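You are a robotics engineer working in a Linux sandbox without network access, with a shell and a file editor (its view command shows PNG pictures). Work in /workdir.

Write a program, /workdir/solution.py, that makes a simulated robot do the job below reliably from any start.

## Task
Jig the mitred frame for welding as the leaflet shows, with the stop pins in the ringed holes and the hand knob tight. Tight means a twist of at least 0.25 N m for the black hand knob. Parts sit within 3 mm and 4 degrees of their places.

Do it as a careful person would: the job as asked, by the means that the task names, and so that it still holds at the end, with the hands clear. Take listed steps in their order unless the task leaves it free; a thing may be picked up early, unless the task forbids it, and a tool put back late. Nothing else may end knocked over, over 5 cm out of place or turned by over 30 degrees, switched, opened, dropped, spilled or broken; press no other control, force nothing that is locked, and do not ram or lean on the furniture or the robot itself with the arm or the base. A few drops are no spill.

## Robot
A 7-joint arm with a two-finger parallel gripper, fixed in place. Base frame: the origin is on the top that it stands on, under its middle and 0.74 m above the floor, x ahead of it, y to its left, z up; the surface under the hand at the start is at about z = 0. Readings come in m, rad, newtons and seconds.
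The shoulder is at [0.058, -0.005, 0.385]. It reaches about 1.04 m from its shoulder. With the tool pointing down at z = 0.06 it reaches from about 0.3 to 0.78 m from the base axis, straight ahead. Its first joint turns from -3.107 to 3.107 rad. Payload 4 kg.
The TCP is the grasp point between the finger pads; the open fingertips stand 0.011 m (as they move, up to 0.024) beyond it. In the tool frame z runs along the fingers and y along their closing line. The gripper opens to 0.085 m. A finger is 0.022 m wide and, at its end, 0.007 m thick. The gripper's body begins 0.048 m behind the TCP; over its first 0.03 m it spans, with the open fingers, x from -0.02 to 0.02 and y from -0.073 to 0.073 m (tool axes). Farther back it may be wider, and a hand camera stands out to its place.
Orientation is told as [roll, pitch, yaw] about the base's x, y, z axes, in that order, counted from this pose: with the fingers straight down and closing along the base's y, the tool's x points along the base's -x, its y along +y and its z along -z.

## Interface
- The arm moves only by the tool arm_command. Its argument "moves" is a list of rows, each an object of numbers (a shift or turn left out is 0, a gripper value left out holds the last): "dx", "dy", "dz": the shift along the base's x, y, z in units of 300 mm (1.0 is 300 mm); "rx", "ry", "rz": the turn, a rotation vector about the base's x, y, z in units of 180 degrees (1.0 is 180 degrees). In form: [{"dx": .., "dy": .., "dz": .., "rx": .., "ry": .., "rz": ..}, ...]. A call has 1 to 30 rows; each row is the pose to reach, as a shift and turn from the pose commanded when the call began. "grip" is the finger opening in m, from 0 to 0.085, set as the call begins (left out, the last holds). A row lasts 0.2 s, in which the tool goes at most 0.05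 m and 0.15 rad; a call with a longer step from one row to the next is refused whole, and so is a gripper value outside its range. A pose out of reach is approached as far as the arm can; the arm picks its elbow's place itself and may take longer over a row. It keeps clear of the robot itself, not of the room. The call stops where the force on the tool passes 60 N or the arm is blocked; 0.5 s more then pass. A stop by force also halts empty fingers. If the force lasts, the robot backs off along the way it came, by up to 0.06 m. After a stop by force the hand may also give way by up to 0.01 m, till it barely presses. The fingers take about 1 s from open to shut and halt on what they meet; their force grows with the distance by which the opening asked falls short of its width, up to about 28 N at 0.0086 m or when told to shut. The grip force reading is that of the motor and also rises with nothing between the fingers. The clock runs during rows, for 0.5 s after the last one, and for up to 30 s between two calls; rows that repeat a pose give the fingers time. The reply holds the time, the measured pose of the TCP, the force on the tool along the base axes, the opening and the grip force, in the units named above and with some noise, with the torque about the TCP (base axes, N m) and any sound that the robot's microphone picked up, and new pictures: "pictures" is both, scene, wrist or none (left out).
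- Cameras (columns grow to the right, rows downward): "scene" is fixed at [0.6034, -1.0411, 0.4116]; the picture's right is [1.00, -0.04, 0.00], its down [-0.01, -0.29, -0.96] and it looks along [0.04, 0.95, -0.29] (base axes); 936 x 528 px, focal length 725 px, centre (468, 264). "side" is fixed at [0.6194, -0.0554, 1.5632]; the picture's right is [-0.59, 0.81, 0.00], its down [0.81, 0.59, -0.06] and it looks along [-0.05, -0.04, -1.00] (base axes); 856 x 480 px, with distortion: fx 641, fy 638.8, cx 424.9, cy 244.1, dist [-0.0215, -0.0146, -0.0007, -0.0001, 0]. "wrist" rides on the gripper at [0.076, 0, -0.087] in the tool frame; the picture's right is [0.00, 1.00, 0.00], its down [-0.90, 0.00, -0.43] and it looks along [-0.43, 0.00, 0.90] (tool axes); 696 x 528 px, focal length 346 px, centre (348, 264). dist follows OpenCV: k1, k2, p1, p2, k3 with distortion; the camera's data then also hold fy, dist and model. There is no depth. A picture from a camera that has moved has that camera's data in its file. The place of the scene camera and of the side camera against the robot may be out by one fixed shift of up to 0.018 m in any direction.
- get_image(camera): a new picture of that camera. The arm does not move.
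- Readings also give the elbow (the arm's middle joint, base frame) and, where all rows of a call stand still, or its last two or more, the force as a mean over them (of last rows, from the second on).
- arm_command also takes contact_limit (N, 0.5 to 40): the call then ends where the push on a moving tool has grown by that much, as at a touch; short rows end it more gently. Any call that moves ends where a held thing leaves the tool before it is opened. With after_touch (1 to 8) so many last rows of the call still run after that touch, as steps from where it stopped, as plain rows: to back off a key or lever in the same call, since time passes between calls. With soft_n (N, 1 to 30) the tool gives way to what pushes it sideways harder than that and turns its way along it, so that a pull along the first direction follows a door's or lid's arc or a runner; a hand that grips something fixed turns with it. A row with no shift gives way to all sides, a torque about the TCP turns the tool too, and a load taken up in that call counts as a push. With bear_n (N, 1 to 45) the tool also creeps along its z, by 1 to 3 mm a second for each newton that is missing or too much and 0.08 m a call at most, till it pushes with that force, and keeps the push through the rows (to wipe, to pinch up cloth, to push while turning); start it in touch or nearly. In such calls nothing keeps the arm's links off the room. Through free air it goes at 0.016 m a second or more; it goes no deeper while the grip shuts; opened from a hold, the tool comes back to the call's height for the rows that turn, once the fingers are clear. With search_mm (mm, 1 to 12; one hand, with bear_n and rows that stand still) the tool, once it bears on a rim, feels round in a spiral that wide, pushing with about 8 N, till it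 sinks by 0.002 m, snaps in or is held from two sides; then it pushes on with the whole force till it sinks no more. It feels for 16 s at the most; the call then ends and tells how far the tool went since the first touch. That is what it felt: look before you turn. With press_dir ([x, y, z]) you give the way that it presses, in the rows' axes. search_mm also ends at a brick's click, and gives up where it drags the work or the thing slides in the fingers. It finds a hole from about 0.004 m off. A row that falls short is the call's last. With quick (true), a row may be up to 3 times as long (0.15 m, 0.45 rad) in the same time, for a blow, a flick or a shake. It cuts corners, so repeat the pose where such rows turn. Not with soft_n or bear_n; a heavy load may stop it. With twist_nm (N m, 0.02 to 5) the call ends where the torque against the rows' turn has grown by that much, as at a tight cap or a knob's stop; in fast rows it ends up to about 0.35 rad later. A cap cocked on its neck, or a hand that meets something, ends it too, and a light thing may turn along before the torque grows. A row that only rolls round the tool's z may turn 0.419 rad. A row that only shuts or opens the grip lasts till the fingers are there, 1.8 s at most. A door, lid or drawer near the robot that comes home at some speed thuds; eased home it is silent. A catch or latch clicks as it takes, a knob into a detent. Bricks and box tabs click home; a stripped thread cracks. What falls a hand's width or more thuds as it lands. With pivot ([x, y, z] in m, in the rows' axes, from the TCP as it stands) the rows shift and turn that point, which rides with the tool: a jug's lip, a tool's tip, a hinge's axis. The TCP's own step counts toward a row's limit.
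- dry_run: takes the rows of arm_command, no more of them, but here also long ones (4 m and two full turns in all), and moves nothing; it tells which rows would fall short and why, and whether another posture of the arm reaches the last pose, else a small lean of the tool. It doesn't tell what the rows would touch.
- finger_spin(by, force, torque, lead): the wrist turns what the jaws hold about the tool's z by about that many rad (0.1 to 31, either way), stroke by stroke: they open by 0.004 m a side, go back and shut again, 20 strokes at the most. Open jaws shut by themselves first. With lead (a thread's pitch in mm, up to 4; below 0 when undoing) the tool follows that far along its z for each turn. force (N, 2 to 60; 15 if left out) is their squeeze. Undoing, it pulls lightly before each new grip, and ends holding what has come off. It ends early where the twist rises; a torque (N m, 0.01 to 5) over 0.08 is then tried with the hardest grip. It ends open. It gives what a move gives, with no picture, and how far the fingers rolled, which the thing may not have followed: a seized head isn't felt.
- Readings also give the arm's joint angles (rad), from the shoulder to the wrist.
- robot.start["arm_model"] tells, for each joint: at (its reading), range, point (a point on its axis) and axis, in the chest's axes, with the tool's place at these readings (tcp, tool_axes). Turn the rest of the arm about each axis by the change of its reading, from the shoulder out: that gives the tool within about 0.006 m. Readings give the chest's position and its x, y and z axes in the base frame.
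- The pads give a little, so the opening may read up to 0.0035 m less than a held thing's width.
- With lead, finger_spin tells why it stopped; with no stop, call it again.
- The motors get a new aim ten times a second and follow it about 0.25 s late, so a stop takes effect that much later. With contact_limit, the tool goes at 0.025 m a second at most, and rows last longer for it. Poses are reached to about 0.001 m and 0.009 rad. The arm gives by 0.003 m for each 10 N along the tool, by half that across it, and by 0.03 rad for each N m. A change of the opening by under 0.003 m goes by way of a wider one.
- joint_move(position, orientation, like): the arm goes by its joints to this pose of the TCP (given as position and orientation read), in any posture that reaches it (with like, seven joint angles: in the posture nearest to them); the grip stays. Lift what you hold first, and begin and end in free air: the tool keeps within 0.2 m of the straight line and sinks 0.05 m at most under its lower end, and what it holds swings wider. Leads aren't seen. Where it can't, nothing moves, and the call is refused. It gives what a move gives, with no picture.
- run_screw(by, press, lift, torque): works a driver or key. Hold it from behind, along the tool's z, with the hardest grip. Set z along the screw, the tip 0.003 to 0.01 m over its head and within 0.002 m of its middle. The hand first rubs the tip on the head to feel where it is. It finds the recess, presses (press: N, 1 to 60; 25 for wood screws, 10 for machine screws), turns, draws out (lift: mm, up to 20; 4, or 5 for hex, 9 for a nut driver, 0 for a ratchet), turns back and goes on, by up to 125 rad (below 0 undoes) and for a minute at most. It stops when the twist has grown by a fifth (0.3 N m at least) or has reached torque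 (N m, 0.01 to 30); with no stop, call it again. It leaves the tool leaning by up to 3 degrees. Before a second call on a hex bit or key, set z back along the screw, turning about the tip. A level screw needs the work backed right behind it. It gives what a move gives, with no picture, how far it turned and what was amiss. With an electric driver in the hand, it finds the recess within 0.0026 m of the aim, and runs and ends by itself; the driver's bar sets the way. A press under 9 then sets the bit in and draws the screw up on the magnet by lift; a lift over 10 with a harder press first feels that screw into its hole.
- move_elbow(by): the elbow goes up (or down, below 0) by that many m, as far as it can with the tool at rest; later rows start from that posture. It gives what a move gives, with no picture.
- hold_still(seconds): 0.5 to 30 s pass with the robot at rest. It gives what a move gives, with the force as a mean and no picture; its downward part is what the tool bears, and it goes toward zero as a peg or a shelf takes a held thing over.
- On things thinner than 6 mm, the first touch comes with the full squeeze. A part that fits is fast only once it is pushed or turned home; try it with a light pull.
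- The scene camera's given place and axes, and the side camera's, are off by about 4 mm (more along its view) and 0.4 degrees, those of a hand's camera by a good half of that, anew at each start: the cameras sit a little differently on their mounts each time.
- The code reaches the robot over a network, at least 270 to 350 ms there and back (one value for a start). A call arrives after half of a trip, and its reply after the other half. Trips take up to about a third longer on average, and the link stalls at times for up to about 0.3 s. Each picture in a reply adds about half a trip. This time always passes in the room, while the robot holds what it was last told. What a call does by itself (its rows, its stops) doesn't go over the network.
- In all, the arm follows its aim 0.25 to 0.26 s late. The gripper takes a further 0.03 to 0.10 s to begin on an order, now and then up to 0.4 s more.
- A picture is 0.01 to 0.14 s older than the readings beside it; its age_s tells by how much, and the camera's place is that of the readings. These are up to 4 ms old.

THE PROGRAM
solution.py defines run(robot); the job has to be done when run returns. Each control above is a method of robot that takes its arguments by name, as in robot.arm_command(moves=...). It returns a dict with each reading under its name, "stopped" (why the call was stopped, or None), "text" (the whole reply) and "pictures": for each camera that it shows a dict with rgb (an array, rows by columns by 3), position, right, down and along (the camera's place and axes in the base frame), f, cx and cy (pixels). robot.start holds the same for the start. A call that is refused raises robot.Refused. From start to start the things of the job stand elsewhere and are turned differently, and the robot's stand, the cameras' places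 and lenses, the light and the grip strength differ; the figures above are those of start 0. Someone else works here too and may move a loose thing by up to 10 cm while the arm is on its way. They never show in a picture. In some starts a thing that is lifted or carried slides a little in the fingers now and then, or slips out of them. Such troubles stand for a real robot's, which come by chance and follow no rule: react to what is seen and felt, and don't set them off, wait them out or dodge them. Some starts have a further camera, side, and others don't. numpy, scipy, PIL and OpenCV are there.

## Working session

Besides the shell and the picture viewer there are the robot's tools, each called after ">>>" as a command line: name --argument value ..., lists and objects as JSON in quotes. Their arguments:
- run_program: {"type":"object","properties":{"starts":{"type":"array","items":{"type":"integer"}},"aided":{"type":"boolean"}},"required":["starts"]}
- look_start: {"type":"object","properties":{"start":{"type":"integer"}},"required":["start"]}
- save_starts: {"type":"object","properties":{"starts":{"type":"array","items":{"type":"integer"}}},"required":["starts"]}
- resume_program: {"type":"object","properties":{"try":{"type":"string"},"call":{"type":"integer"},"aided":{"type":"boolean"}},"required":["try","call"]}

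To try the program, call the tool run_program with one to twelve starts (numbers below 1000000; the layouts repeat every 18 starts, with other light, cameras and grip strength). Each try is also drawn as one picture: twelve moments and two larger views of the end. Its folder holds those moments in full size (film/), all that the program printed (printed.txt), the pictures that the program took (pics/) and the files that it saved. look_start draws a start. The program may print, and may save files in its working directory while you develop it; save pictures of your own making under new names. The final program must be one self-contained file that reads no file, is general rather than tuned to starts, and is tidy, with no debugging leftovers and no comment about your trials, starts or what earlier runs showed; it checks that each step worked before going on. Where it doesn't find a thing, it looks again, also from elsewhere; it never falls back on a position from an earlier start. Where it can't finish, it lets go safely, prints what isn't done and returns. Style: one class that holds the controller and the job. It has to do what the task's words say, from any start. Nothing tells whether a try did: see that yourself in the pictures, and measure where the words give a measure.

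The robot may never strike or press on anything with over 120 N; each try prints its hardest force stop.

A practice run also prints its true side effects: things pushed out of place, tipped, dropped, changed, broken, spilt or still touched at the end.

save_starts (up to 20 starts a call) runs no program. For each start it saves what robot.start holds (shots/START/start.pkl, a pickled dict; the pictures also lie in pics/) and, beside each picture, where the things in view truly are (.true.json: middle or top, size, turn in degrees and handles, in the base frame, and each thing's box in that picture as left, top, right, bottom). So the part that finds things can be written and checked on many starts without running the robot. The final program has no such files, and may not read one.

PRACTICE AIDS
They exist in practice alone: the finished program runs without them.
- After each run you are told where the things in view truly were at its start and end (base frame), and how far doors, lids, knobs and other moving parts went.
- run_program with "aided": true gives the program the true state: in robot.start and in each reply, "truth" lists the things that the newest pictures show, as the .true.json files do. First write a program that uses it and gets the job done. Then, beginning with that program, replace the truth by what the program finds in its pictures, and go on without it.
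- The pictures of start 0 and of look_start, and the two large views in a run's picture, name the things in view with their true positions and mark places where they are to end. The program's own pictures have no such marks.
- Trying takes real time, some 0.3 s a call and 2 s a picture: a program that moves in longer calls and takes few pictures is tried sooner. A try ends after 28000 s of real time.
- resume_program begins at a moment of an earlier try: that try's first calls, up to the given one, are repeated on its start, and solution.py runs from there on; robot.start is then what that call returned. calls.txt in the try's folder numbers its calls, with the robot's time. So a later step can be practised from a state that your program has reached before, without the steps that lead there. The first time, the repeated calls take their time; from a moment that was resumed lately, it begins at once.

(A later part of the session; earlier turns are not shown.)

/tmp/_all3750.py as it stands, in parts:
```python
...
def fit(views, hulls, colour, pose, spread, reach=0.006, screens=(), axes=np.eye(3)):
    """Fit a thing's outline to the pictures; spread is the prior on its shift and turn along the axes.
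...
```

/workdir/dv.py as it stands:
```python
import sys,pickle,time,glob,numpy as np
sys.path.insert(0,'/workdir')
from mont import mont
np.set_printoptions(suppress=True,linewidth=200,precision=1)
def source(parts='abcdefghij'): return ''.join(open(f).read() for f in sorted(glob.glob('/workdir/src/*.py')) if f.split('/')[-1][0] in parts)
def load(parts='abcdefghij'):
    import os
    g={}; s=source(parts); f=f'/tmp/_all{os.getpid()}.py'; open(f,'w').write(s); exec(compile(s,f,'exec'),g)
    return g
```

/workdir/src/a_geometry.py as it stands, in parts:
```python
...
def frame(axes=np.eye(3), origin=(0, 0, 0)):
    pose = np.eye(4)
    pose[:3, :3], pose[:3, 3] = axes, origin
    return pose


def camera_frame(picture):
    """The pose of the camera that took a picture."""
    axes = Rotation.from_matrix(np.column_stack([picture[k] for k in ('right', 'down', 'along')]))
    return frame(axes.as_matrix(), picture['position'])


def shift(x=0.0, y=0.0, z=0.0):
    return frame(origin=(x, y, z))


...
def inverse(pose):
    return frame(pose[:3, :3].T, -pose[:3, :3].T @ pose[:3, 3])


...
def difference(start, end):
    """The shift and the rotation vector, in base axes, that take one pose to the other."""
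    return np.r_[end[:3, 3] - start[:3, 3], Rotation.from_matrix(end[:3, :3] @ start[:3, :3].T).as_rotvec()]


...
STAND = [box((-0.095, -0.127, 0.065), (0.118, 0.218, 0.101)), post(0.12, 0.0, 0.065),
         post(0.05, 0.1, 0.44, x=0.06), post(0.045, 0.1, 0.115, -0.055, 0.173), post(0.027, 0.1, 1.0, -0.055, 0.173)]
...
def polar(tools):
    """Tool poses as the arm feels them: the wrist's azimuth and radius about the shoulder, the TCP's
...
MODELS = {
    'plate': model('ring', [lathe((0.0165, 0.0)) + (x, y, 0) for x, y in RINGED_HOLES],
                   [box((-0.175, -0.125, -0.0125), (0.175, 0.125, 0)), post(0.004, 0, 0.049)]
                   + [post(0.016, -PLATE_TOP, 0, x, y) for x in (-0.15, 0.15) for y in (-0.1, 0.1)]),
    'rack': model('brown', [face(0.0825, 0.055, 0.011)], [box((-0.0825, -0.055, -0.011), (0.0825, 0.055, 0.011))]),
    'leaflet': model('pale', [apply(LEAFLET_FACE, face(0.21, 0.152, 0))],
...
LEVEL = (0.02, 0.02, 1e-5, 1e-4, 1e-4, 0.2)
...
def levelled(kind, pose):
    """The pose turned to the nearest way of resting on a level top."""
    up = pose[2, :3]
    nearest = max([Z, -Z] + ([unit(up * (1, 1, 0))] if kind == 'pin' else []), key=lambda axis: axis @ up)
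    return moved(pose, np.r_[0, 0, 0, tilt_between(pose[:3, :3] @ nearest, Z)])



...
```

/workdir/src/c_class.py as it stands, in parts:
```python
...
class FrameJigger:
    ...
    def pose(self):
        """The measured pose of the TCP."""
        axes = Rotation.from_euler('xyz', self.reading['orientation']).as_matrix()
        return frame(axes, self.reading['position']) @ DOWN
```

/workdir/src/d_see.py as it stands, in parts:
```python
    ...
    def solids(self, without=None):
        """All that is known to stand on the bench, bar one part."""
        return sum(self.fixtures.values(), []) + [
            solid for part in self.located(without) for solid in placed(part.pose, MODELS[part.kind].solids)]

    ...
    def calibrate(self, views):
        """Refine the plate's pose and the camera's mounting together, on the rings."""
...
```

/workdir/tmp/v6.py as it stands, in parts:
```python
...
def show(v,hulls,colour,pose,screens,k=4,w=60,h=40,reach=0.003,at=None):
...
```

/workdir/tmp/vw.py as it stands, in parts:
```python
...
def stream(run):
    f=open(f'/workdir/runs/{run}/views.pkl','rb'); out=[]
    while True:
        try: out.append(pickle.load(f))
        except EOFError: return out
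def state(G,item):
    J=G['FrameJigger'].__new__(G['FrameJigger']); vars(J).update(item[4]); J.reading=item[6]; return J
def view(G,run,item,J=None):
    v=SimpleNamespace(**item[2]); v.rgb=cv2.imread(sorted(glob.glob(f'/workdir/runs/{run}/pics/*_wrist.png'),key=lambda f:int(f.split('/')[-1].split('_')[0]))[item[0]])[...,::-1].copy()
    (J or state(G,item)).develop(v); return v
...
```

```bash
cd /workdir; cat > tmp/show.sh <<'E'
#!/bin/bash
# usage: show.sh run [from-time]
grep -v "the force on the tool changed\|move_elbow" runs/$1/dev.txt | sed 's/; the commanded pos.* F/ F/; s/ (1 is at the shoulder)//; s/another posture of the arm reaches the last pose/other posture/' | uniq | cut -c1-190
E
chmod +x tmp/show.sh; tmp/show.sh 012_start21 | grep -v "^ *File\|^    [a-z~^]"
```

```text
[  10.2 c3 v0]  unwound [0.766, 0.583, -0.187, 1.496, 0.117, 1.073, 2.162]
[  74.5 c35 v14] survey 12 plate (383.8,74.6,42.0) -44.95 mount [-0.6 -2.2  1.9 -4.7 -4.1  0.3] ['stand', 'plate', 'leaflet', 'wall', 'rack', 'cradle', 'clutter'] [] lacks []
[  91.6 c37 v14]  plan bridge lean0 roll46 grip(24.0,0.0,20.0) open48 slide5 goal(-508.7,-118.6,-37.0) err(-1.9,-0.1,0.0) tilt 0/0 dyaw -0.0
[  91.6 c38 v14]  plan knob lean0 roll-0 grip(0.0,0.0,21.0) open59 slide0 goal(-381.1,178.2,-28.0) err(-0.6,-0.7,0.0) tilt 0/0
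[ 102.7 c44 v16] inspect pin (438.0,288.5,30.0) moved(0.6,0.1,0.0) q0.90 err(-1.4,0.6,0.0) tilt 0/0 known 12
[ 102.7 c45 v16]  plan pin lean0 roll-5 grip(-0.0,-0.0,22.0) open43 slide0 goal(150.0,0.0,10.0) err(-1.4,0.6,0.0) tilt 0/0
[ 108.1 c48 v17]  plan pin lean0 roll-6 grip(0.0,-0.0,22.0) open43 slide0 goal(150.0,0.0,10.0) err(-1.4,0.5,0.0) tilt 0/0
[ 123.6 c58 v17]  picked w 0.0244 T [0.04, 0.01, 0.0]
[ 129.1 c60 v18]  held (0.9,-0.0,0.9) [-0. -1. -0.] err(0.2,0.4,-1.2) tilt 1/1
[ 138.5 c66 v18]  let go (151.0,0.7,9.1)
[ 152.6 c74 v20] inspect pin (348.9,302.3,30.0) moved(0.6,-0.2,-0.0) q0.88 err(-1.5,0.1,0.0) tilt 0/0 known 12
[ 152.6 c75 v20]  plan pin lean0 roll11 grip(0.0,0.0,22.0) open43 slide0 goal(100.0,100.0,10.0) err(-1.5,0.1,0.0) tilt 0/0
[ 158.6 c78 v21]  plan pin lean0 roll9 grip(0.0,0.0,22.0) open43 slide0 goal(100.0,100.0,10.0) err(-1.4,0.1,0.0) tilt 0/0
[ 172.5 c87 v21]  picked w 0.0248 T [-0.02, 0.02, -0.01]
[ 177.8 c89 v22]  held (1.6,-0.0,0.9) [-0.  -0.1  0. ] err(1.2,-0.1,-0.6) tilt 0/1
[ 190.8 c98 v22]  let go (101.4,101.2,9.1)
[ 204.5 c106 v24] inspect pin (306.4,335.5,30.0) moved(0.6,-0.2,-0.0) q0.92 err(-1.0,0.2,0.0) tilt 0/0 known 12
[ 204.5 c107 v24]  plan pin lean0 roll-6 grip(0.0,0.0,22.0) open43 slide0 goal(-100.0,100.0,10.0) err(-1.0,0.2,0.0) tilt 0/0
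[ 210.0 c110 v25]  plan pin lean0 roll-4 grip(-0.0,0.0,22.0) open43 slide0 goal(-100.0,100.0,10.0) err(-0.9,0.3,0.0) tilt 0/0
[ 222.5 c118 v25]  picked w 0.0247 T [-0.02, 0.0, 0.0]
[ 226.2 c120 v26]  held (1.7,0.1,0.3) [ 0.  -0.8 -0. ] err(1.5,0.1,0.0) tilt 1/1
[ 239.4 c129 v26]  let go (-98.9,101.4,9.9)
[ 251.8 c137 v28] inspect pin (340.3,403.5,30.0) moved(0.6,-0.3,-0.0) q0.95 err(-1.1,0.2,0.0) tilt 0/0 known 12
[ 251.8 c138 v28]  plan pin lean0 roll1 grip(0.0,0.0,22.0) open43 slide0 goal(100.0,-100.0,10.0) err(-1.1,0.2,0.0) tilt 0/0
[ 257.4 c141 v29]  plan pin lean0 roll-7 grip(0.0,-0.0,22.0) open43 slide0 goal(100.0,-100.0,10.0) err(-1.1,0.4,0.0) tilt 0/0
[ 271.8 c150 v29]  picked w 0.0247 T [0.01, -0.07, -0.02]
[ 278.7 c152 v30]  held (1.2,0.1,0.6) [ 0.  -1.6  0. ] err(0.7,-0.7,-0.1) tilt 1/0
[ 288.0 c158 v30]  let go (101.4,-99.5,9.5)
[ 304.2 c166 v32] inspect pin (396.5,452.7,30.0) moved(0.4,-0.4,-0.0) q0.90 err(-1.0,0.3,0.0) tilt 0/0 known 12
[ 304.2 c167 v32]  plan pin lean0 roll83 grip(0.0,0.0,22.0) open43 slide0 goal(-150.0,0.0,10.0) err(-1.0,0.3,0.0) tilt 0/0
[ 311.4 c170 v33]  plan pin lean0 roll79 grip(0.0,0.0,22.0) open43 slide0 goal(-150.0,0.0,10.0) err(-1.0,0.4,0.0) tilt 0/0
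[ 325.2 c179 v33]  picked w 0.0247 T [0.05, 0.0, 0.0]
[ 332.2 c181 v34]  held (0.1,-0.0,0.4) [-0.  -1.3 -0. ] err(0.8,0.9,-0.0) tilt 1/0
[ 343.9 c189 v34]  let go (-149.3,1.3,9.7)
[ 357.2 c197 v36] inspect pin (307.7,478.6,30.0) moved(0.5,-0.4,-0.0) q0.93 err(-0.8,0.2,0.0) tilt 0/0 known 12
[ 357.2 c198 v36]  plan pin lean14 roll-6 grip(2.4,-0.0,21.7) open43 slide0 goal(-100.0,-100.0,10.0) err(-0.8,0.2,0.0) tilt 0/0
[ 363.1 c201 v37]  plan pin lean14 roll-4 grip(2.4,-0.0,21.7) open43 slide0 goal(-100.0,-100.0,10.0) err(-0.7,0.2,0.0) tilt 0/0
[ 380.5 c213 v37]  picked w 0.025 T [0.01, 0.02, 0.0]
[ 388.2 c215 v38]  held (2.2,0.1,-0.0) [-0.  -0.3  0. ] err(0.2,-0.1,-0.2) tilt 0/0
      c221 arm_command {'bear_n': 10, 'search_mm': 4, 'press_dir': [0, 0, -1]} stopped in row 4: it sank and bears again, or is held from two sides F [0.3, 0.3, -2.1] w 0.025
[ 400.8 c222 v38]  let go (-98.7,-98.6,9.9)
[ 408.8 c227 v39]  verify pin q0.00 off0.0 s1.00 err(-1.1,0.2,0.0) tilt 0/0
[ 419.3 c233 v41] inspect pin (383.9,-66.8,52.0) moved(1.9,-0.6,-1.9) q0.97 err(0.8,-0.4,-1.9) tilt 7/0 known 12
[ 419.3 c233 v41] verified [1, 2, 2, 1, 1]
[ 428.6 c239 v43] inspect pin (385.8,-67.4,50.1) moved(-1.7,0.9,1.9) q0.90 err(-0.9,0.5,0.0) tilt 0/0 known 12
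[ 433.6 c242 v44]  verify pin q0.00 off0.3 s1.00 err(-0.9,0.5,0.0) tilt 0/0
[ 444.0 c248 v46] inspect pin (384.1,-66.5,52.0) moved(-0.1,-0.7,0.0) q0.86 err(-1.0,-0.2,0.0) tilt 0/0 known 12
[ 444.0 c248 v46] verified [0, 2, 2, 1, 1]
[ 455.3 c254 v48] inspect long (702.7,-32.5,12.5) moved(-0.6,-1.3,0.0) q0.81 err(-2.9,-0.8,-0.5) tilt 0/0 dyaw 0.4 known 12
[ 455.3 c255 v48]  plan long lean0 roll54 grip(0.0,0.0,16.5) open43 slide0 goal(0.0,-74.7,12.5) err(-2.9,-0.8,-0.5) tilt 0/0 dyaw 0.4
[ 462.1 c258 v49]  plan long lean0 roll54 grip(0.0,-0.0,16.5) open43 slide0 goal(0.0,-74.7,12.5) err(-0.8,0.9,-0.5) tilt 0/0 dyaw 0.0
[ 476.0 c267 v49]  picked w 0.0248 T [0.01, 0.05, 0.03]
[ 483.5 c269 v50]  held (-0.1,-0.1,-2.6) [-0.   0.6 -0.1] err(-0.4,-0.5,5.2) tilt 1/0 dyaw -0.1
[ 518.8 c283 v51]  held (-0.1,0.0,-1.5) [-0.   0.6  0. ] err(-0.1,0.1,5.1) tilt 1/0 dyaw 0.3
[ 549.1 c293 v52]  held (-0.1,0.0,-1.3) [0.  0.7 0. ] err(-0.3,0.3,5.2) tilt 0/0 dyaw 0.4
[ 583.6 c306 v52]  let go (0.4,-69.9,15.8)
[ 592.0 c311 v53]  check long BAD (0.0,-3.2,0.0) q0.72 err(-1.7,-1.0,-0.5) tilt 0/0 dyaw 0.1
[ 600.4 c317 v55] inspect long (333.3,24.0,54.5) moved(-0.3,1.0,-0.0) q0.87 err(-2.0,-0.0,-0.5) tilt 0/0 dyaw 0.4 known 12
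[ 600.4 c318 v55]  plan long lean0 roll-49 grip(-0.0,0.0,16.5) open43 slide0 goal(0.0,-74.7,12.5) err(-2.0,-0.0,-0.5) tilt 0/0 dyaw 0.4
[ 608.2 c321 v56]  plan long lean0 roll-49 grip(0.0,0.0,16.5) open43 slide0 goal(0.0,-74.7,12.5) err(-0.7,0.1,-0.5) tilt 0/0 dyaw 0.6
[ 621.1 c329 v56]  picked w 0.0248 T [0.03, 0.01, -0.01]
[ 623.4 c331 v57]  held (-0.1,-0.0,-4.1) [-0.   0.8  0.1] err(-1.0,1.0,4.3) tilt 0/1 dyaw 0.1
[ 647.0 c341 v58]  held (-0.1,-0.0,-0.9) [-0.   0.8 -0.1] err(-0.7,1.1,5.2) tilt 0/0 dyaw -0.0
[ 679.4 c352 v58]  let go (0.2,-70.1,15.7)
[ 688.1 c357 v59]  check long BAD (-0.6,-2.6,0.0) q0.72 err(-1.7,-0.9,-0.5) tilt 0/0 dyaw -0.5
[ 696.6 c363 v61] inspect long (333.3,23.1,54.5) moved(0.2,1.1,-0.0) q0.88 err(-1.5,0.3,-0.5) tilt 0/0 dyaw -0.3 known 12
[ 696.6 c364 v61]  plan long lean0 roll-51 grip(0.0,0.0,16.5) open43 slide0 goal(0.0,-74.7,12.5) err(-1.5,0.3,-0.5) tilt 0/0 dyaw -0.3
[ 704.5 c367 v62]  plan long lean0 roll-51 grip(-0.0,0.0,16.5) open43 slide0 goal(0.0,-74.7,12.5) err(0.1,-0.0,-0.5) tilt 0/0 dyaw -0.4
[ 714.6 c373 v62]  picked w 0.0246 T [0.0, -0.01, 0.0]
[ 717.0 c375 v63]  held (-0.2,-0.0,-4.8) [-0.   0.9 -0. ] err(-0.0,-0.3,4.4) tilt 1/0 dyaw -0.3
[ 745.9 c384 v63]  let go (0.5,-69.9,15.7)
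[ 754.4 c389 v64]  check long BAD (-0.1,-2.8,0.0) q0.74 err(-1.0,-0.3,-0.5) tilt 0/0 dyaw -0.4
[ 762.7 c395 v66] inspect long (333.0,23.7,54.5) moved(-0.2,1.0,-0.0) q0.87 err(-1.2,0.6,-0.5) tilt 0/0 dyaw -0.2 known 12
[ 762.7 c396 v66]  plan long lean0 roll-48 grip(-0.0,-0.0,16.5) open43 slide5 goal(0.0,-74.7,12.5) err(-1.2,0.6,-0.5) tilt 0/0 dyaw -0.2
[ 770.6 c399 v67]  plan long lean0 roll-48 grip(0.0,-0.0,16.5) open43 slide5 goal(0.0,-74.7,12.5) err(-0.8,1.4,-0.5) tilt 0/0 dyaw 0.2
[ 781.8 c406 v67]  picked w 0.0248 T [-0.02, 0.02, -0.01]
[ 784.0 c408 v68]  held (-0.2,-0.0,-4.1) [-0.  1.  0.] err(-1.1,1.5,4.5) tilt 1/1 dyaw -0.1
[ 811.9 c421 v69]  held (0.0,-0.0,0.7) [-0.   0.1 -0.1] err(-0.9,0.9,5.9) tilt 0/0 dyaw 0.3
[ 846.9 c435 v70]  held (-0.1,0.0,-1.3) [ 0.   0.6 -0. ] err(-0.9,1.4,5.2) tilt 0/0 dyaw -0.1
   TROUBLE the long would not go down c448
[ 877.8 c450 v71]  held (-0.1,-0.0,-0.5) [0. 1. 0.] err(-0.9,1.0,4.2) tilt 1/0 dyaw -0.2
[ 886.3 c452 v72]  held (1.5,-0.3,5.6) [-0.   2.8  0.2] err(-0.3,0.6,0.0) tilt 3/1 dyaw -0.3
[ 895.0 c458 v72]  let go (296.8,-288.6,-29.4)
[ 908.3 c466 v74] inspect long (390.0,-339.3,12.6) moved(-1.5,-0.4,-0.1) q0.82 err(-1.6,0.3,-0.5) tilt 0/0 dyaw 0.2 known 12
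[ 908.3 c467 v74]  plan long lean0 roll1 grip(0.0,0.0,16.5) open43 slide0 goal(0.0,-74.7,12.5) err(-1.6,0.3,-0.5) tilt 0/0 dyaw 0.2
[ 914.2 c470 v75]  plan long lean0 roll1 grip(0.0,-0.0,16.5) open43 slide0 goal(0.0,-74.7,12.5) err(0.2,-0.4,-0.5) tilt 0/0 dyaw 0.0
[ 929.4 c480 v75]  picked w 0.025 T [0.02, -0.03, 0.01]
[ 936.0 c482 v76]  held (-0.2,-0.0,-4.3) [-0.  1.  0.] err(0.2,0.6,4.9) tilt 1/1 dyaw -0.1
[ 966.8 c492 v76]  let go (-3.3,-71.4,15.3)
[ 975.5 c497 v77]  check long BAD (4.1,-1.9,0.0) q0.76 err(-1.5,-0.1,-0.5) tilt 0/0 dyaw -0.1
[ 983.8 c503 v79] inspect long (329.5,25.9,54.5) moved(-0.2,1.2,-0.0) q0.87 err(-1.8,1.1,-0.5) tilt 0/0 dyaw 0.2 known 12
[ 983.8 c504 v79]  plan long lean0 roll-51 grip(0.0,-0.0,16.5) open43 slide0 goal(0.0,-74.7,12.5) err(-1.8,1.1,-0.5) tilt 0/0 dyaw 0.2
[ 991.6 c507 v80]  plan long lean0 roll-51 grip(0.0,0.0,16.5) open43 slide0 goal(0.0,-74.7,12.5) err(0.3,0.6,-0.5) tilt 0/0 dyaw 0.0
[1004.2 c515 v80]  picked w 0.0246 T [-0.01, 0.02, 0.02]
[1006.5 c517 v81]  held (-0.2,-0.0,-4.7) [-0.   0.9 -0. ] err(0.0,0.8,5.1) tilt 1/0 dyaw 0.3
[1030.6 c527 v82]  held (0.8,-0.3,3.3) [-0.   4.4  0.1] err(0.5,0.6,0.5) tilt 4/0 dyaw -0.1
[1047.1 c539 v82]  let go (1.0,-74.4,12.8)
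[1055.7 c544 v83]  check long OK (0.4,1.4,0.0) q0.80 err(-1.2,-1.0,-0.5) tilt 0/0 dyaw -0.2
[1066.7 c550 v85] inspect long (835.1,-130.6,12.5) moved(2.4,-0.1,0.0) q0.86 err(-0.4,0.3,-0.5) tilt 0/0 dyaw -0.8 known 12
[1066.7 c551 v85]  plan long lean14 roll22 grip(4.0,0.0,16.0) open43 slide0 goal(0.0,74.7,12.5) err(-0.4,0.3,-0.5) tilt 0/0 dyaw -0.8
[1073.4 c554 v86]  plan long lean14 roll22 grip(4.0,0.0,16.0) open43 slide0 goal(0.0,74.7,12.5) err(-0.5,0.8,-0.5) tilt 0/0 dyaw -0.6
[1084.2 c560 v86]  picked w 0.0248 T [-0.06, -0.01, -0.01]
[1101.9 c564 v87]  held (0.5,0.8,-1.7) [ 0.  -1.8  0.1] err(0.9,0.9,1.7) tilt 2/0 dyaw -0.2
[1111.9 c571 v87]  let go (0.1,74.6,14.7)
[1121.3 c576 v88]  check long BAD (-1.2,-1.2,-0.0) q0.90 err(-1.2,0.5,-0.5) tilt 0/0 dyaw 0.3
[1129.6 c582 v90] inspect long (434.8,127.5,54.5) moved(-0.7,-0.0,-0.0) q0.85 err(-1.9,0.4,-0.5) tilt 0/0 dyaw 0.2 known 12
[1129.6 c583 v90]  plan long lean0 roll-64 grip(0.0,0.0,16.5) open43 slide0 goal(0.0,74.7,12.5) err(-1.9,0.4,-0.5) tilt 0/0 dyaw 0.2
[1136.3 c586 v91]  plan long lean0 roll-63 grip(0.0,0.0,16.5) open43 slide5 goal(0.0,74.7,12.5) err(-1.2,1.2,-0.5) tilt 0/0 dyaw 0.5
[1152.9 c596 v91]  picked w 0.0247 T [-0.01, 0.0, -0.01]
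[1155.2 c598 v92]  held (-0.2,-0.1,-3.6) [-0.   1.4  0. ] err(-0.9,1.4,3.8) tilt 1/0 dyaw -0.0
[1189.4 c610 v92]  let go (2.2,74.0,14.9)
[1198.3 c615 v93]  check long BAD (2.3,-1.6,-0.0) q0.87 err(-2.0,0.7,-0.5) tilt 0/0 dyaw -0.2
[1206.7 c621 v95] inspect long (437.0,124.7,54.5) moved(0.4,-0.8,-0.0) q0.90 err(-1.5,-0.1,-0.5) tilt 0/0 dyaw -0.1 known 12
[1206.7 c622 v95]  plan long lean0 roll-63 grip(-0.0,0.0,16.5) open43 slide0 goal(0.0,74.7,12.5) err(-1.5,-0.1,-0.5) tilt 0/0 dyaw -0.1
[1215.0 c625 v96]  plan long lean0 roll-63 grip(0.0,-0.0,16.5) open43 slide5 goal(0.0,74.7,12.5) err(-1.1,1.1,-0.5) tilt 0/0 dyaw -0.0
[1229.9 c634 v96]  picked w 0.0247 T [0.01, 0.01, 0.03]
[1232.2 c636 v97]  held (-0.2,-0.2,-3.0) [-0.   2.2  0. ] err(-1.2,1.2,3.2) tilt 2/0 dyaw -0.0
[1262.6 c646 v97]  let go (1.8,73.1,13.9)
[1271.7 c651 v98]  check long BAD (1.3,-2.7,-0.0) q0.87 err(-1.4,0.6,-0.5) tilt 0/0 dyaw 0.3
[1280.0 c657 v100] inspect long (435.6,124.6,54.5) moved(0.2,-0.8,-0.0) q0.90 err(-1.1,-0.2,-0.5) tilt 0/0 dyaw 0.5 known 12
[1280.0 c658 v100]  plan long lean0 roll-63 grip(-0.0,0.0,16.5) open43 slide0 goal(0.0,74.7,12.5) err(-1.1,-0.2,-0.5) tilt 0/0 dyaw 0.5
[1288.7 c661 v101]  plan long lean0 roll-63 grip(0.0,0.0,16.5) open43 slide0 goal(0.0,74.7,12.5) err(-1.0,1.2,-0.5) tilt 0/0 dyaw 0.5
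[1300.0 c668 v101]  picked w 0.0248 T [-0.02, 0.01, -0.01]
[1302.3 c670 v102]  held (-0.2,-0.2,-2.7) [-0.   2.7  0.1] err(-1.4,1.9,2.3) tilt 3/0 dyaw -0.1
[1313.6 c678 v102]  let go (-0.0,74.9,15.3)
[1322.5 c683 v103]  check long OK (-0.0,-0.9,-0.0) q0.88 err(-2.1,0.8,-0.5) tilt 0/0 dyaw 0.1
[1327.5 c686 v104]  verify pin q0.00 off0.4 s0.00 err(-1.0,-0.2,0.0) tilt 0/0
[1338.5 c692 v106] inspect pin (384.0,-67.2,52.0) moved(-2.0,1.1,-6.2) q0.91 err(-3.0,0.8,-6.2) tilt 5/0 known 12
[1338.5 c692 v106]  verify long q0.97 off1.9 s1.00 err(-1.6,0.8,-0.5) tilt 0/0 dyaw 0.4
[1338.5 c692 v106] verified [1, 0, 2, 1, 1]
[1348.7 c699 v108] inspect pin (382.0,-66.2,45.8) moved(1.7,-0.5,6.2) q0.86 err(-1.3,0.4,0.0) tilt 0/0 known 12
[1354.6 c702 v109]  verify pin q0.00 off0.3 s0.00 err(-1.3,0.4,0.0) tilt 0/0
[1365.7 c708 v111] inspect pin (383.7,-66.6,52.0) moved(-0.9,0.7,-4.7) q0.91 err(-2.1,1.1,-4.7) tilt 5/0 known 12
[1365.7 c708 v111] verified [1, 0, 2, 1, 1]
[1374.1 c714 v113] inspect pin (382.9,-65.9,47.3) moved(0.7,-0.8,4.7) q0.79 err(-1.4,0.3,0.0) tilt 0/0 known 12
[1380.2 c717 v114]  verify long q0.96 off2.0 s1.00 err(-1.7,0.8,-0.5) tilt 0/0 dyaw 0.4
[1380.2 c717 v114]  verify pin q0.00 off0.3 s0.00 err(-1.4,0.3,0.0) tilt 0/0
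[1391.3 c723 v116] inspect pin (383.6,-66.7,52.0) moved(-1.5,-0.2,-5.9) q0.91 err(-2.8,0.1,-5.9) tilt 3/0 known 12
[1391.3 c723 v116] verified [1, 0, 2, 1, 1]
[1399.6 c729 v118] inspect pin (382.2,-66.9,46.1) moved(1.4,0.7,5.9) q0.76 err(-1.4,0.8,0.0) tilt 0/0 known 12
[1405.5 c732 v119]  verify long q0.96 off1.9 s1.00 err(-1.6,0.7,-0.5) tilt 0/0 dyaw 0.4
[1405.5 c732 v119]  verify pin q0.00 off0.7 s0.00 err(-1.4,0.8,0.0) tilt 0/0
[1416.8 c738 v121] inspect pin (383.6,-66.2,52.0) moved(-0.4,0.2,-3.7) q0.91 err(-1.8,1.0,-3.7) tilt 6/0 known 12
[1416.8 c738 v121] verified [1, 0, 2, 1, 1]
[1425.0 c744 v123] inspect pin (383.2,-66.0,48.3) moved(-2.5,1.9,1.0) q0.91 err(-4.3,2.9,-2.7) tilt 9/0 known 12
[1425.0 c745 v123]  plan pin lean9 roll40 grip(0.0,0.0,42.0) open43 slide5 goal(100.0,-100.0,10.0) err(-4.3,2.9,-2.7) tilt 9/0
[1429.6 c748 v124]  plan pin lean7 roll42 grip(-2.6,0.0,41.8) open43 slide5 goal(100.0,-100.0,10.0) err(-5.3,1.6,-3.2) tilt 9/0
[1449.9 c761 v124]  picked w 0.0253 T [0.05, 0.04, -0.02]
[1452.8 c763 v125]  held (-3.6,-0.1,-0.2) [ -0.  -11.6  -0. ] err(-8.2,-1.1,-3.8) tilt 12/9
   TROUBLE arm_command was refused: row 1 steps farther than a row can; nothing moved c764
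[1456.6 c766 v126]  held (2.3,-0.0,-1.3) [-0.   2.7 -0. ] err(-6.1,-0.0,-1.8) tilt 9/9
[1461.7 c768 v127]  held (-0.4,0.1,0.1) [ 0.  -1.8  0. ] err(-4.6,3.3,-3.3) tilt 2/16
[1473.0 c776 v127]  let go (254.7,9.2,-14.9)
[1484.0 c784 v129] inspect pin (570.5,-98.9,27.1) moved(-40.4,-7.9,-14.8) q0.93 err(-1.9,0.2,-0.7) tilt 90/90 known 12
[1484.0 c784 v129]  plan pin None err(-1.9,0.2,-0.7) tilt 90/90
[1484.0 c785 v129]  plan pin lean15 roll156 grip(-21.0,0.0,12.0) open43 slide0 goal(297.5,-34.5,-29.7) err(-1.9,0.2,-0.7) tilt 90/90
[1496.3 c789 v130]  plan pin lean16 roll156 grip(-21.0,-0.0,12.0) open43 slide0 goal(297.5,-34.5,-29.7) err(-1.8,0.3,-0.7) tilt 90/90
[1510.2 c798 v130]  picked w 0.0247 T [0.04, 0.02, -0.01]
[1527.5 c802 v131]  held (-0.4,0.2,0.5) [-0.   1.2 -0. ] err(-0.1,-1.1,-0.7) tilt 89/90
[1538.6 c810 v131]  let go (297.5,-35.0,-29.8)
Traceback (most recent call last):
<run_path>._Abort: dev abort

real 2471 cpu 68 calls 812 views 131
```

```bash
cd /workdir; tmp/show.sh 012_start22 | grep -v "^ *File\|^    [a-z~^]" | grep -v " plan\|picked" | cut -c1-150 | head -48; cat > tmp/k1.py <<'E'
from vw import *
import copy
G=dv.load(); globals().update(G)
np.set_printoptions(precision=2)
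for r in sys.argv[1:]:
    S=stream(r); J=state(G,S[14]); V=[view(G,r,it,J) for it in S[:14]]
    print(r,'plate',J.plate[:3,3]*1000,'mount',(inverse(J.nominal_mount)@J.mount)[:3,3]*1000,difference(np.eye(4),inverse(J.nominal_mount)@J.mount)[3:]*1000)
    for v,it in zip(V,S):
        p,q,n=fit([v],MODELS['plate'].hulls,'ring',J.plate,(0.01,0.01,1e-5,1e-5,1e-5,1e-5),0.003,STAND+J.fixtures['leaflet'])
        print(it[0],np.degrees(polar(v.hand)[[0,5]]).round(),polar(v.hand)[1:5],'d',(p-J.plate)[:2,3]*1000,f'q{q:.2f} n{n:.2f}', 'reading-vs-cam',(v.hand-state(G,it).pose)[:3,3]*1000)
E
python3 tmp/k1.py 012_start21 011_start21
```

```text
[  14.0 c4 v0]  unwound [0.187, 0.476, 0.466, 1.702, -0.244, 1.021, -2.779]
[  85.9 c38 v14] survey 12 plate (325.1,279.2,41.8) -89.96 mount [ 0.8  1.3 -1.6 -4.7 -1.5  0.3] ['stand', 'plate', 'leaflet', 'wall', 'rack', 'cradle
[ 111.4 c46 v16] inspect pin (228.5,467.9,29.8) moved(0.1,0.3,-0.0) q0.95 err(0.6,-0.7,-0.2) tilt 0/0 known 12
[ 140.0 c64 v18]  held (0.4,-0.2,0.3) [-0.  -1.3 -0. ] err(-1.2,-0.6,-0.4) tilt 1/0
[ 146.8 c68 v18]  let go (-99.5,99.6,9.6)
[ 159.6 c77 v20] inspect pin (474.4,441.7,29.8) moved(-0.1,-0.7,0.0) q0.95 err(0.3,-1.0,-0.2) tilt 0/0 known 12
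[ 181.7 c90 v22]  held (-1.2,-0.1,1.6) [-0.  -0.7  0. ] err(-0.2,-2.0,-1.0) tilt 1/1
[ 189.6 c95 v22]  let go (-100.0,-100.1,8.8)
[ 202.6 c104 v24] inspect pin (280.2,485.1,29.8) moved(0.3,-0.0,-0.0) q0.96 err(0.5,-0.9,-0.2) tilt 0/0 known 12
[ 225.4 c118 v26]  held (-0.1,-0.1,0.3) [-0.  -1.7 -0. ] err(-0.1,0.3,0.6) tilt 2/1
[ 233.3 c123 v26]  let go (99.7,99.2,10.7)
[ 244.8 c131 v28] inspect pin (491.1,233.1,29.8) moved(-0.0,-0.5,-0.0) q0.89 err(0.1,-1.3,-0.2) tilt 0/0 known 12
[ 267.5 c145 v30]  held (-0.3,-0.2,0.2) [-0. -1. -0.] err(-0.8,-0.6,-0.6) tilt 1/0
[ 273.0 c148 v30]  let go (-150.8,-0.5,9.9)
[ 285.5 c156 v32] inspect pin (565.0,501.4,29.8) moved(-0.2,-0.8,-0.0) q0.88 err(-0.2,-1.4,-0.2) tilt 0/0 known 12
[ 310.9 c171 v34]  held (-0.3,-0.2,0.1) [-0.  -1.6 -0. ] err(-1.3,0.2,0.1) tilt 2/0
[ 323.6 c180 v34]  let go (149.7,-0.4,10.0)
[ 338.7 c188 v36] inspect pin (354.0,728.0,29.8) moved(0.4,-0.3,-0.0) q0.98 err(0.4,-1.4,-0.2) tilt 0/0 known 12
[ 369.0 c205 v38]  held (1.9,-0.1,1.0) [-0.   2.4 -0. ] err(-1.1,0.1,-0.6) tilt 3/1
      c210 arm_command {'bear_n': 10, 'search_mm': 4, 'press_dir': [0, 0, -1]} stopped in row 4: it sank and bears again, or is held from two sides F 
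[ 381.2 c211 v38]  let go (98.9,-101.0,10.0)
[ 391.3 c217 v39] verified [0, 2, 2, 1, 1]
[ 402.3 c223 v41] inspect long (305.4,-79.6,12.3) moved(0.2,-0.3,0.0) q0.77 err(0.6,0.1,-0.7) tilt 0/0 dyaw -0.3 known 12
[ 431.2 c237 v43]  held (-0.2,-0.3,-5.3) [-0.   0.6 -0.1] err(0.0,-0.0,5.2) tilt 0/0 dyaw 0.2
[ 465.7 c250 v43]  let go (-1.6,-68.8,15.0)
[ 474.4 c255 v44]  check long BAD (-0.9,-7.2,-0.0) q0.83 err(1.6,-1.7,-0.7) tilt 0/0 dyaw -0.1
[ 482.2 c261 v46] inspect long (257.6,278.3,54.3) moved(0.0,0.1,-0.0) q0.84 err(1.6,-1.6,-0.7) tilt 0/0 dyaw -0.2 known 12
[ 501.4 c273 v48]  held (-0.3,-0.4,-5.3) [-0.   0.7 -0.1] err(-0.6,-2.8,5.3) tilt 1/0 dyaw -0.1
[ 530.4 c287 v49]  held (-0.0,-0.0,-2.0) [-0.  -0.1  0. ] err(-0.8,-3.0,6.4) tilt 0/0 dyaw 0.3
[ 557.5 c295 v50]  held (-0.1,-0.1,-1.8) [-0.   0.1 -0. ] err(-0.4,-3.1,5.9) tilt 0/0 dyaw 0.4
   TROUBLE the long would not go down c302
[ 586.8 c304 v51]  held (7.1,0.0,-2.1) [ 0.  -1.1  0. ] err(-0.5,4.1,6.7) tilt 1/0 dyaw 0.0
[ 593.4 c306 v52]  held (1.6,0.1,-0.4) [ 0.  -2.7  0. ] err(-0.0,6.2,6.5) tilt 3/1 dyaw 0.2
[ 625.0 c318 v53]  held (-0.2,0.1,0.6) [ 0.  -4.8 -0. ] err(0.4,4.3,7.1) tilt 4/0 dyaw 0.3
[ 656.6 c330 v54]  held (-0.6,0.0,1.2) [ 0.  -4.7 -0.1] err(0.0,2.2,6.9) tilt 4/0 dyaw 0.2
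   TROUBLE the long would not go down c341
[ 690.2 c343 v55]  held (-0.8,-0.3,0.9) [-0. -4.  0.] err(-0.0,1.2,5.9) tilt 4/0 dyaw -0.1
[ 694.0 c345 v56]  held (-0.5,0.1,1.0) [ 0.   0.9 -0.1] err(-0.1,0.3,4.8) tilt 1/4 dyaw -0.1
[ 725.5 c357 v57]  held (-0.0,0.1,0.1) [ 0.  -2.1 -0. ] err(-0.0,-0.6,4.6) tilt 2/0 dyaw 0.1
[ 756.9 c369 v58]  held (-0.7,-0.0,0.8) [ 0.  -1.5 -0.1] err(-0.5,-1.4,4.2) tilt 2/0 dyaw 0.1
   TROUBLE the long would not go down c376
[ 785.3 c378 v59]  held (8.6,-0.2,1.6) [-0.  -4.6  0. ] err(-0.3,7.2,5.5) tilt 4/1 dyaw 0.1
[ 788.8 c380 v60]  held (-1.3,0.1,1.7) [ 0.   2.4 -0. ] err(-0.2,6.1,4.1) tilt 2/4 dyaw 0.1
[ 814.1 c387 v61]  held (-0.5,0.0,0.6) [ 0.  -1.4  0. ] err(-0.5,5.5,2.8) tilt 1/1 dyaw 0.3
[ 840.7 c395 v62]  held (-0.5,0.0,0.5) [ 0.  -1.5 -0.1] err(-0.6,5.4,2.6) tilt 1/1 dyaw 0.4
   TROUBLE the long would not go down c401
[ 868.4 c403 v63]  held (-1.5,-0.0,1.5) [ 0.   1.4 -0.1] err(-1.0,3.7,0.7) tilt 2/1 dyaw 0.2
[ 871.7 c405 v64]  held (0.9,0.1,-0.7) [-0.  -1.   0.1] err(-0.4,4.4,1.9) tilt 1/1 dyaw 0.2
012_start21 plate [383.81  74.59  42.  ] mount [-2.2  -0.27  1.98] [-4.13  4.17  2.28]
1 [64. -0.] [ 0.3   0.38 -0.   -0.  ] d [-0.16  0.37] q1.00 n1.00 reading-vs-cam [-1.35 -0.95  0.51]
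2 [32.  0.] [ 0.31  0.38 -0.01  0.01] d [-0.28  0.22] q1.00 n1.00 reading-vs-cam [-2.09 -0.37  0.23]
3 [ 0. -0.] [ 0.3   0.38 -0.   -0.  ] d [-0.11 -0.  ] q1.00 n0.87 reading-vs-cam [-1.97  0.1   0.13]
4 [-31.  -1.] [ 0.3   0.37 -0.   -0.01] d [-0.2  -0.35] q1.00 n1.00 reading-vs-cam [-1.9   0.71  0.33]
5 [-65.   1.] [ 0.3   0.38 -0.01  0.  ] d [-0.17 -0.66] q0.99 n0.99 reading-vs-cam [-1.    1.07  0.48]
6 [-64.  -0.] [ 0.33  0.35  0.57 -0.01] d [0. 0.] q0.00 n0.00 reading-vs-cam [-1.28  1.12 -0.33]
7 [-32.   1.] [0.33 0.35 0.57 0.01] d [ 0.41 -0.36] q0.99 n0.11 reading-vs-cam [-1.91  0.94 -0.3 ]
8 [ 0. -1.] [ 0.33  0.35  0.56 -0.01] d [0.35 0.13] q1.00 n0.05 reading-vs-cam [-2.16  0.15 -0.51]
9 [32. -0.] [0.33 0.35 0.57 0.01] d [-0.03  0.02] q1.00 n0.08 reading-vs-cam [-2.24 -0.35 -0.57]
10 [65. -0.] [ 0.33  0.35  0.56 -0.  ] d [0. 0.] q0.00 n0.00 reading-vs-cam [-1.53 -0.85 -0.68]
11 [ -1. 104.] [ 0.46  0.23 -0.29  0.17] d [ 0.08 -0.04] q1.00 n0.72 reading-vs-cam [-0.77 -1.1  -0.15]
12 [14. 39.] [ 0.34  0.23 -0.01 -0.  ] d [ 0.08 -0.  ] q1.00 n1.00 reading-vs-cam [-1.45 -0.64  0.38]
13 [ 13. -29.] [ 0.61  0.2  -0.56 -0.01] d [ 0.02 -0.02] q0.97 n0.80 reading-vs-cam [-1.25  0.79  1.1 ]
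14 [  27. -104.] [ 0.46  0.23 -0.28 -0.17] d [0.06 0.02] q1.00 n0.83 reading-vs-cam [-1.09  1.34  0.07]
011_start21 plate [384.64  74.33  42.48] mount [-2.41  1.07  1.62] [-4.3   4.32  2.91]
1 [64.  0.] [ 0.3   0.38 -0.   -0.  ] d [-0.29  0.29] q1.00 n1.00 reading-vs-cam [0. 0. 0.]
2 [32. -0.] [ 0.3   0.38 -0.01  0.  ] d [-0.01  0.06] q1.00 n0.98 reading-vs-cam [0. 0. 0.]
3 [-0.  0.] [ 0.3   0.38 -0.01  0.  ] d [-0.15  0.18] q1.00 n0.81 reading-vs-cam [0. 0. 0.]
4 [-32.   0.] [ 0.3   0.37 -0.    0.  ] d [-0.05 -0.03] q0.99 n1.00 reading-vs-cam [0. 0. 0.]
5 [-64.  -0.] [ 0.3   0.38 -0.   -0.  ] d [-0.23 -0.59] q0.99 n0.97 reading-vs-cam [0. 0. 0.]
6 [-64.  -0.] [ 0.33  0.35  0.56 -0.  ] d [0. 0.] q0.00 n0.00 reading-vs-cam [0. 0. 0.]
7 [-32.  -0.] [ 0.33  0.35  0.57 -0.01] d [ 0.83 -0.09] q1.00 n0.10 reading-vs-cam [0. 0. 0.]
8 [-1.  1.] [0.33 0.35 0.57 0.01] d [0.03 0.28] q1.00 n0.05 reading-vs-cam [0. 0. 0.]
9 [32. -1.] [ 0.33  0.35  0.56 -0.  ] d [ 0.13 -0.2 ] q1.00 n0.06 reading-vs-cam [0. 0. 0.]
10 [64. -1.] [ 0.33  0.35  0.57 -0.  ] d [0. 0.] q0.00 n0.00 reading-vs-cam [0. 0. 0.]
11 [ 15. 123.] [ 0.33  0.23 -0.   -0.01] d [ 0.03 -0.15] q1.00 n0.70 reading-vs-cam [0. 0. 0.]
12 [14. 44.] [ 0.34  0.24 -0.   -0.  ] d [0.22 0.13] q1.00 n0.98 reading-vs-cam [0. 0. 0.]
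13 [ 39. -71.] [ 0.25  0.22  0.1  -0.3 ] d [-0.21 -0.06] q1.00 n0.72 reading-vs-cam [0. 0. 0.]
14 [-17. -95.] [0.25 0.22 0.08 0.31] d [ 0.04 -0.  ] q0.99 n0.86 reading-vs-cam [0. 0. 0.]
```

```bash
cd /workdir; cat > tmp/k2.py <<'E'
from vw import *
import json
G=dv.load(); globals().update(G)
np.set_printoptions(precision=2)
for r in sys.argv[1:]:
    S=stream(r); fs=sorted(glob.glob(f'runs/{r}/pics/*_wrist.json'),key=lambda f:int(f.split('/')[-1].split('_')[0]))
    J=state(G,S[0]); N=J.nominal_mount; print(r,'nominal',N[:3,3]*1000,Rotation.from_matrix(N[:3,:3]).as_rotvec()*1000)
    for it in S[:14:2]+S[14:40:3]:
        J=state(G,it); m=inverse(J.pose)@camera_frame(json.load(open(fs[it[0]])))
        print(it[0],m[:3,3]*1000,Rotation.from_matrix(m[:3,:3]).as_rotvec()*1000,'w',it[6]['width'],np.degrees(polar(J.pose)[[0,5]]).round())
E
python3 tmp/k2.py 012_start21 012_start22 | cut -c1-130
```

```text
012_start21 nominal [ 76.6   0.1 -86.7] [-347.08 -346.91 1542.33]
1 [ 75.5   -0.48 -86.9 ] [-348.6  -351.64 1541.98] w 0.0 [64. -0.]
3 [ 75.    0.1 -86.5] [-350.17 -350.69 1542.71] w 0.0 [ 0. -0.]
5 [ 75.51   0.35 -86.9 ] [-351.73 -347.93 1542.81] w 0.0 [-65.   1.]
7 [ 75.1    0.23 -87.31] [-351.68 -349.73 1542.37] w 0.0 [-32.   1.]
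9 [ 74.97  -0.5  -87.07] [-349.55 -351.92 1543.78] w 0.0 [32.  0.]
11 [ 75.7   -0.67 -86.5 ] [-346.3  -348.43 1543.05] w 0.0 [ -1. 104.]
13 [ 75.23   0.07 -86.67] [-350.61 -351.35 1543.18] w 0.0 [ 12. -29.]
15 [ 74.76   0.4  -86.6 ] [-351.06 -348.94 1543.75] w 0.0 [ 39. -92.]
18 [ 75.15  -0.27 -86.8 ] [-351.45 -351.55 1542.95] w 0.0244 [-4.  4.]
21 [ 75.56  -0.63 -86.76] [-347.78 -351.64 1541.23] w 0.043 [47. 10.]
24 [ 74.96  -0.15 -86.79] [-349.16 -351.57 1542.72] w 0.037 [ 38. -29.]
27 [ 75.53  -0.48 -86.43] [-349.94 -351.62 1543.17] w 0.0368 [55. -0.]
30 [ 74.7    0.46 -86.43] [-350.83 -349.76 1543.08] w 0.0247 [-12. -11.]
33 [ 76.39  -0.65 -86.62] [-345.81 -349.07 1541.95] w 0.0425 [53. 83.]
36 [ 75.15  -0.52 -86.68] [-349.4  -350.91 1543.99] w 0.0372 [63.  0.]
39 [ 75.44  -0.56 -86.62] [-349.21 -350.99 1540.95] w 0.0371 [28. 30.]
012_start22 nominal [ 76.   -1.1 -86.8] [-350.46 -349.82 1541.72]
1 [ 76.36   0.5  -86.55] [-347.74 -348.42 1541.63] w 0.0 [-64.   0.]
3 [ 75.64   1.09 -86.7 ] [-347.17 -349.27 1541.86] w 0.0 [-0.  1.]
5 [ 74.33   0.46 -86.85] [-348.46 -346.83 1543.1 ] w 0.0 [64.  0.]
7 [ 74.56   0.42 -87.11] [-347.38 -347.33 1542.29] w 0.0 [32.  0.]
9 [ 75.49   0.91 -86.37] [-346.86 -349.51 1542.67] w 0.0 [-32.  -1.]
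11 [ 76.07  -1.19 -86.62] [-351.15 -349.5  1543.06] w 0.0 [ 48. 119.]
13 [ 75.18   0.77 -86.73] [-346.93 -348.66 1542.57] w 0.0 [ 46. -30.]
15 [ 75.85   1.01 -86.5 ] [-346.74 -348.72 1542.15] w 0.0 [ 72. -92.]
18 [ 74.95   0.54 -86.5 ] [-348.09 -347.72 1543.99] w 0.0249 [46. -1.]
21 [ 74.89   0.57 -86.8 ] [-347.49 -346.88 1542.44] w 0.0431 [ 47. -17.]
24 [ 74.72   0.33 -87.31] [-348.48 -347.91 1542.7 ] w 0.0369 [66.  0.]
27 [ 75.1    1.01 -86.52] [-347.75 -348.4  1542.53] w 0.0373 [29. -0.]
30 [ 75.02   0.03 -86.5 ] [-349.36 -347.88 1542.37] w 0.0244 [58.  9.]
33 [ 75.05   0.65 -86.53] [-348.98 -348.13 1541.83] w 0.0434 [45. -4.]
36 [ 74.52   0.15 -87.42] [-347.55 -347.42 1541.61] w 0.0371 [68. -0.]
39 [ 76.04  -1.12 -86.5 ] [-350.63 -349.21 1542.48] w 0.0371 [ 47. 134.]
```

```bash
cd /workdir; cat > tmp/k3.py <<'E'
from vw import *
import json
G=dv.load(); globals().update(G)
np.set_printoptions(precision=2)
N=frame(Rotation.from_rotvec([-0.3492,-0.3492,1.5425]).as_matrix(),(0.076,0,-0.087))
for r in sys.argv[1:]:
    S=stream(r); fs=sorted(glob.glob(f'runs/{r}/pics/*_wrist.json'),key=lambda f:int(f.split('/')[-1].split('_')[0]))
    J=state(G,S[14]); V=[view(G,r,it,J) for it in S[:14]]; P0=J.plate
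    pins=[p for p in J.parts if p.kind=='pin']; T=[t for it in S[:14] for t in it[5] if 'pin' in t['name']]
    for mode in ('camera','reading','mixed'):
        J.mount=N.copy(); J.plate=P0
        for v,it in zip(V,S):
            c=camera_frame(json.load(open(fs[it[0]])))@inverse(N); h=state(G,it).pose
            v.hand={'camera':c,'reading':h,'mixed':frame(c[:3,:3],h[:3,3])}[mode]; v.eye=v.hand@J.mount
        J.calibrate(V); J.calibrate(V); d=[]
        for v in V:
            p,q,n=fit([v],MODELS['plate'].hulls,'ring',J.plate,(0.01,0.01,1e-5,1e-5,1e-5,1e-5),0.003,STAND+J.fixtures['leaflet'])
            if n>0.5: d.append((p-J.plate)[:2,3]*1000)
        e=[]
        for p in pins:
            q=fit(V,MODELS['pin'].hulls,'brass',levelled('pin',p.pose)@shift(z=J.table+0.03-p.pose[2,3]),LEVEL,0.004,J.solids(p))[0]
            e.append(min(((q[:3,3]-t['centre'])*1000 for t in T),key=np.linalg.norm))
        m=difference(np.eye(4),inverse(N)@J.mount)*1000
        print(r,f'{mode:8s}','plate',J.plate[:3,3]*1000,f'resid {np.sqrt(np.mean(np.square(d))):.2f}','pins',np.mean(e,0),'mount',m)
E
python3 tmp/k3.py 012_start21 011_start21 012_start22 011_start22 011_start28
```

```text
012_start21 camera   plate [383.8   74.59  41.95] resid 0.23 pins [-1.67  0.48 -0.05] mount [-2.23 -0.35  2.03 -4.3   4.22  2.34]
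012_start21 reading  plate [385.34  74.27  42.02] resid 0.16 pins [ 0.34 -0.31  0.02] mount [-2.38 -0.92  2.06 -6.02  4.92  4.08]
012_start21 mixed    plate [384.69  74.4   42.08] resid 0.25 pins [-0.6   0.15  0.08] mount [-2.25 -0.29  2.11 -4.85  4.42  3.02]
011_start21 camera   plate [383.73  74.51  42.62] resid 0.16 pins [-1.67  0.24  0.62] mount [-2.19  0.08  1.21 -3.96  4.24  2.55]
011_start21 reading  plate [385.14  74.34  42.65] resid 0.21 pins [-0.36 -0.05  0.65] mount [-2.24 -0.04  1.72 -4.87  4.34  2.17]
011_start21 mixed    plate [384.63  74.32  42.47] resid 0.21 pins [-0.67  0.11  0.47] mount [-2.31  0.03  1.72 -4.45  4.42  2.96]
012_start22 camera   plate [325.08 279.25  41.79] resid 0.18 pins [ 0.19 -0.78 -0.21] mount [ 1.24  0.01 -1.82 -1.53  4.14  2.31]
012_start22 reading  plate [325.03 279.93  42.44] resid 0.35 pins [ 0.07 -0.23  0.44] mount [ 0.99  0.56 -2.03 -0.66  4.38  2.51]
012_start22 mixed    plate [325.34 280.13  42.63] resid 0.25 pins [0.52 0.01 0.63] mount [ 0.91  0.14 -2.21 -2.21  4.59  3.05]
011_start22 camera   plate [325.13 279.26  41.84] resid 0.21 pins [ 0.36 -0.83 -0.16] mount [ 0.73 -0.36 -2.12 -2.28  5.06  2.7 ]
011_start22 reading  plate [324.89 280.09  41.64] resid 0.29 pins [ 0.07 -0.02 -0.36] mount [ 0.89 -0.03 -1.37 -2.    4.48  2.83]
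011_start22 mixed    plate [325.26 280.1   41.9 ] resid 0.29 pins [ 0.57  0.07 -0.1 ] mount [ 0.87  0.01 -1.64 -2.2   4.75  3.03]
011_start28 camera   plate [325.04 280.54  42.1 ] resid 0.29 pins [0.1  0.28 0.1 ] mount [-0.39 -3.04  2.17 -4.45  2.52 -2.5 ]
011_start28 reading  plate [325.11 279.87  42.27] resid 0.22 pins [-0.07  0.09  0.27] mount [-0.19 -2.06  2.44 -1.88  2.04 -2.79]
011_start28 mixed    plate [325.28 279.79  41.51] resid 0.22 pins [ 0.26 -0.09 -0.49] mount [-0.17 -2.75  3.09 -3.54  2.09 -2.98]
```

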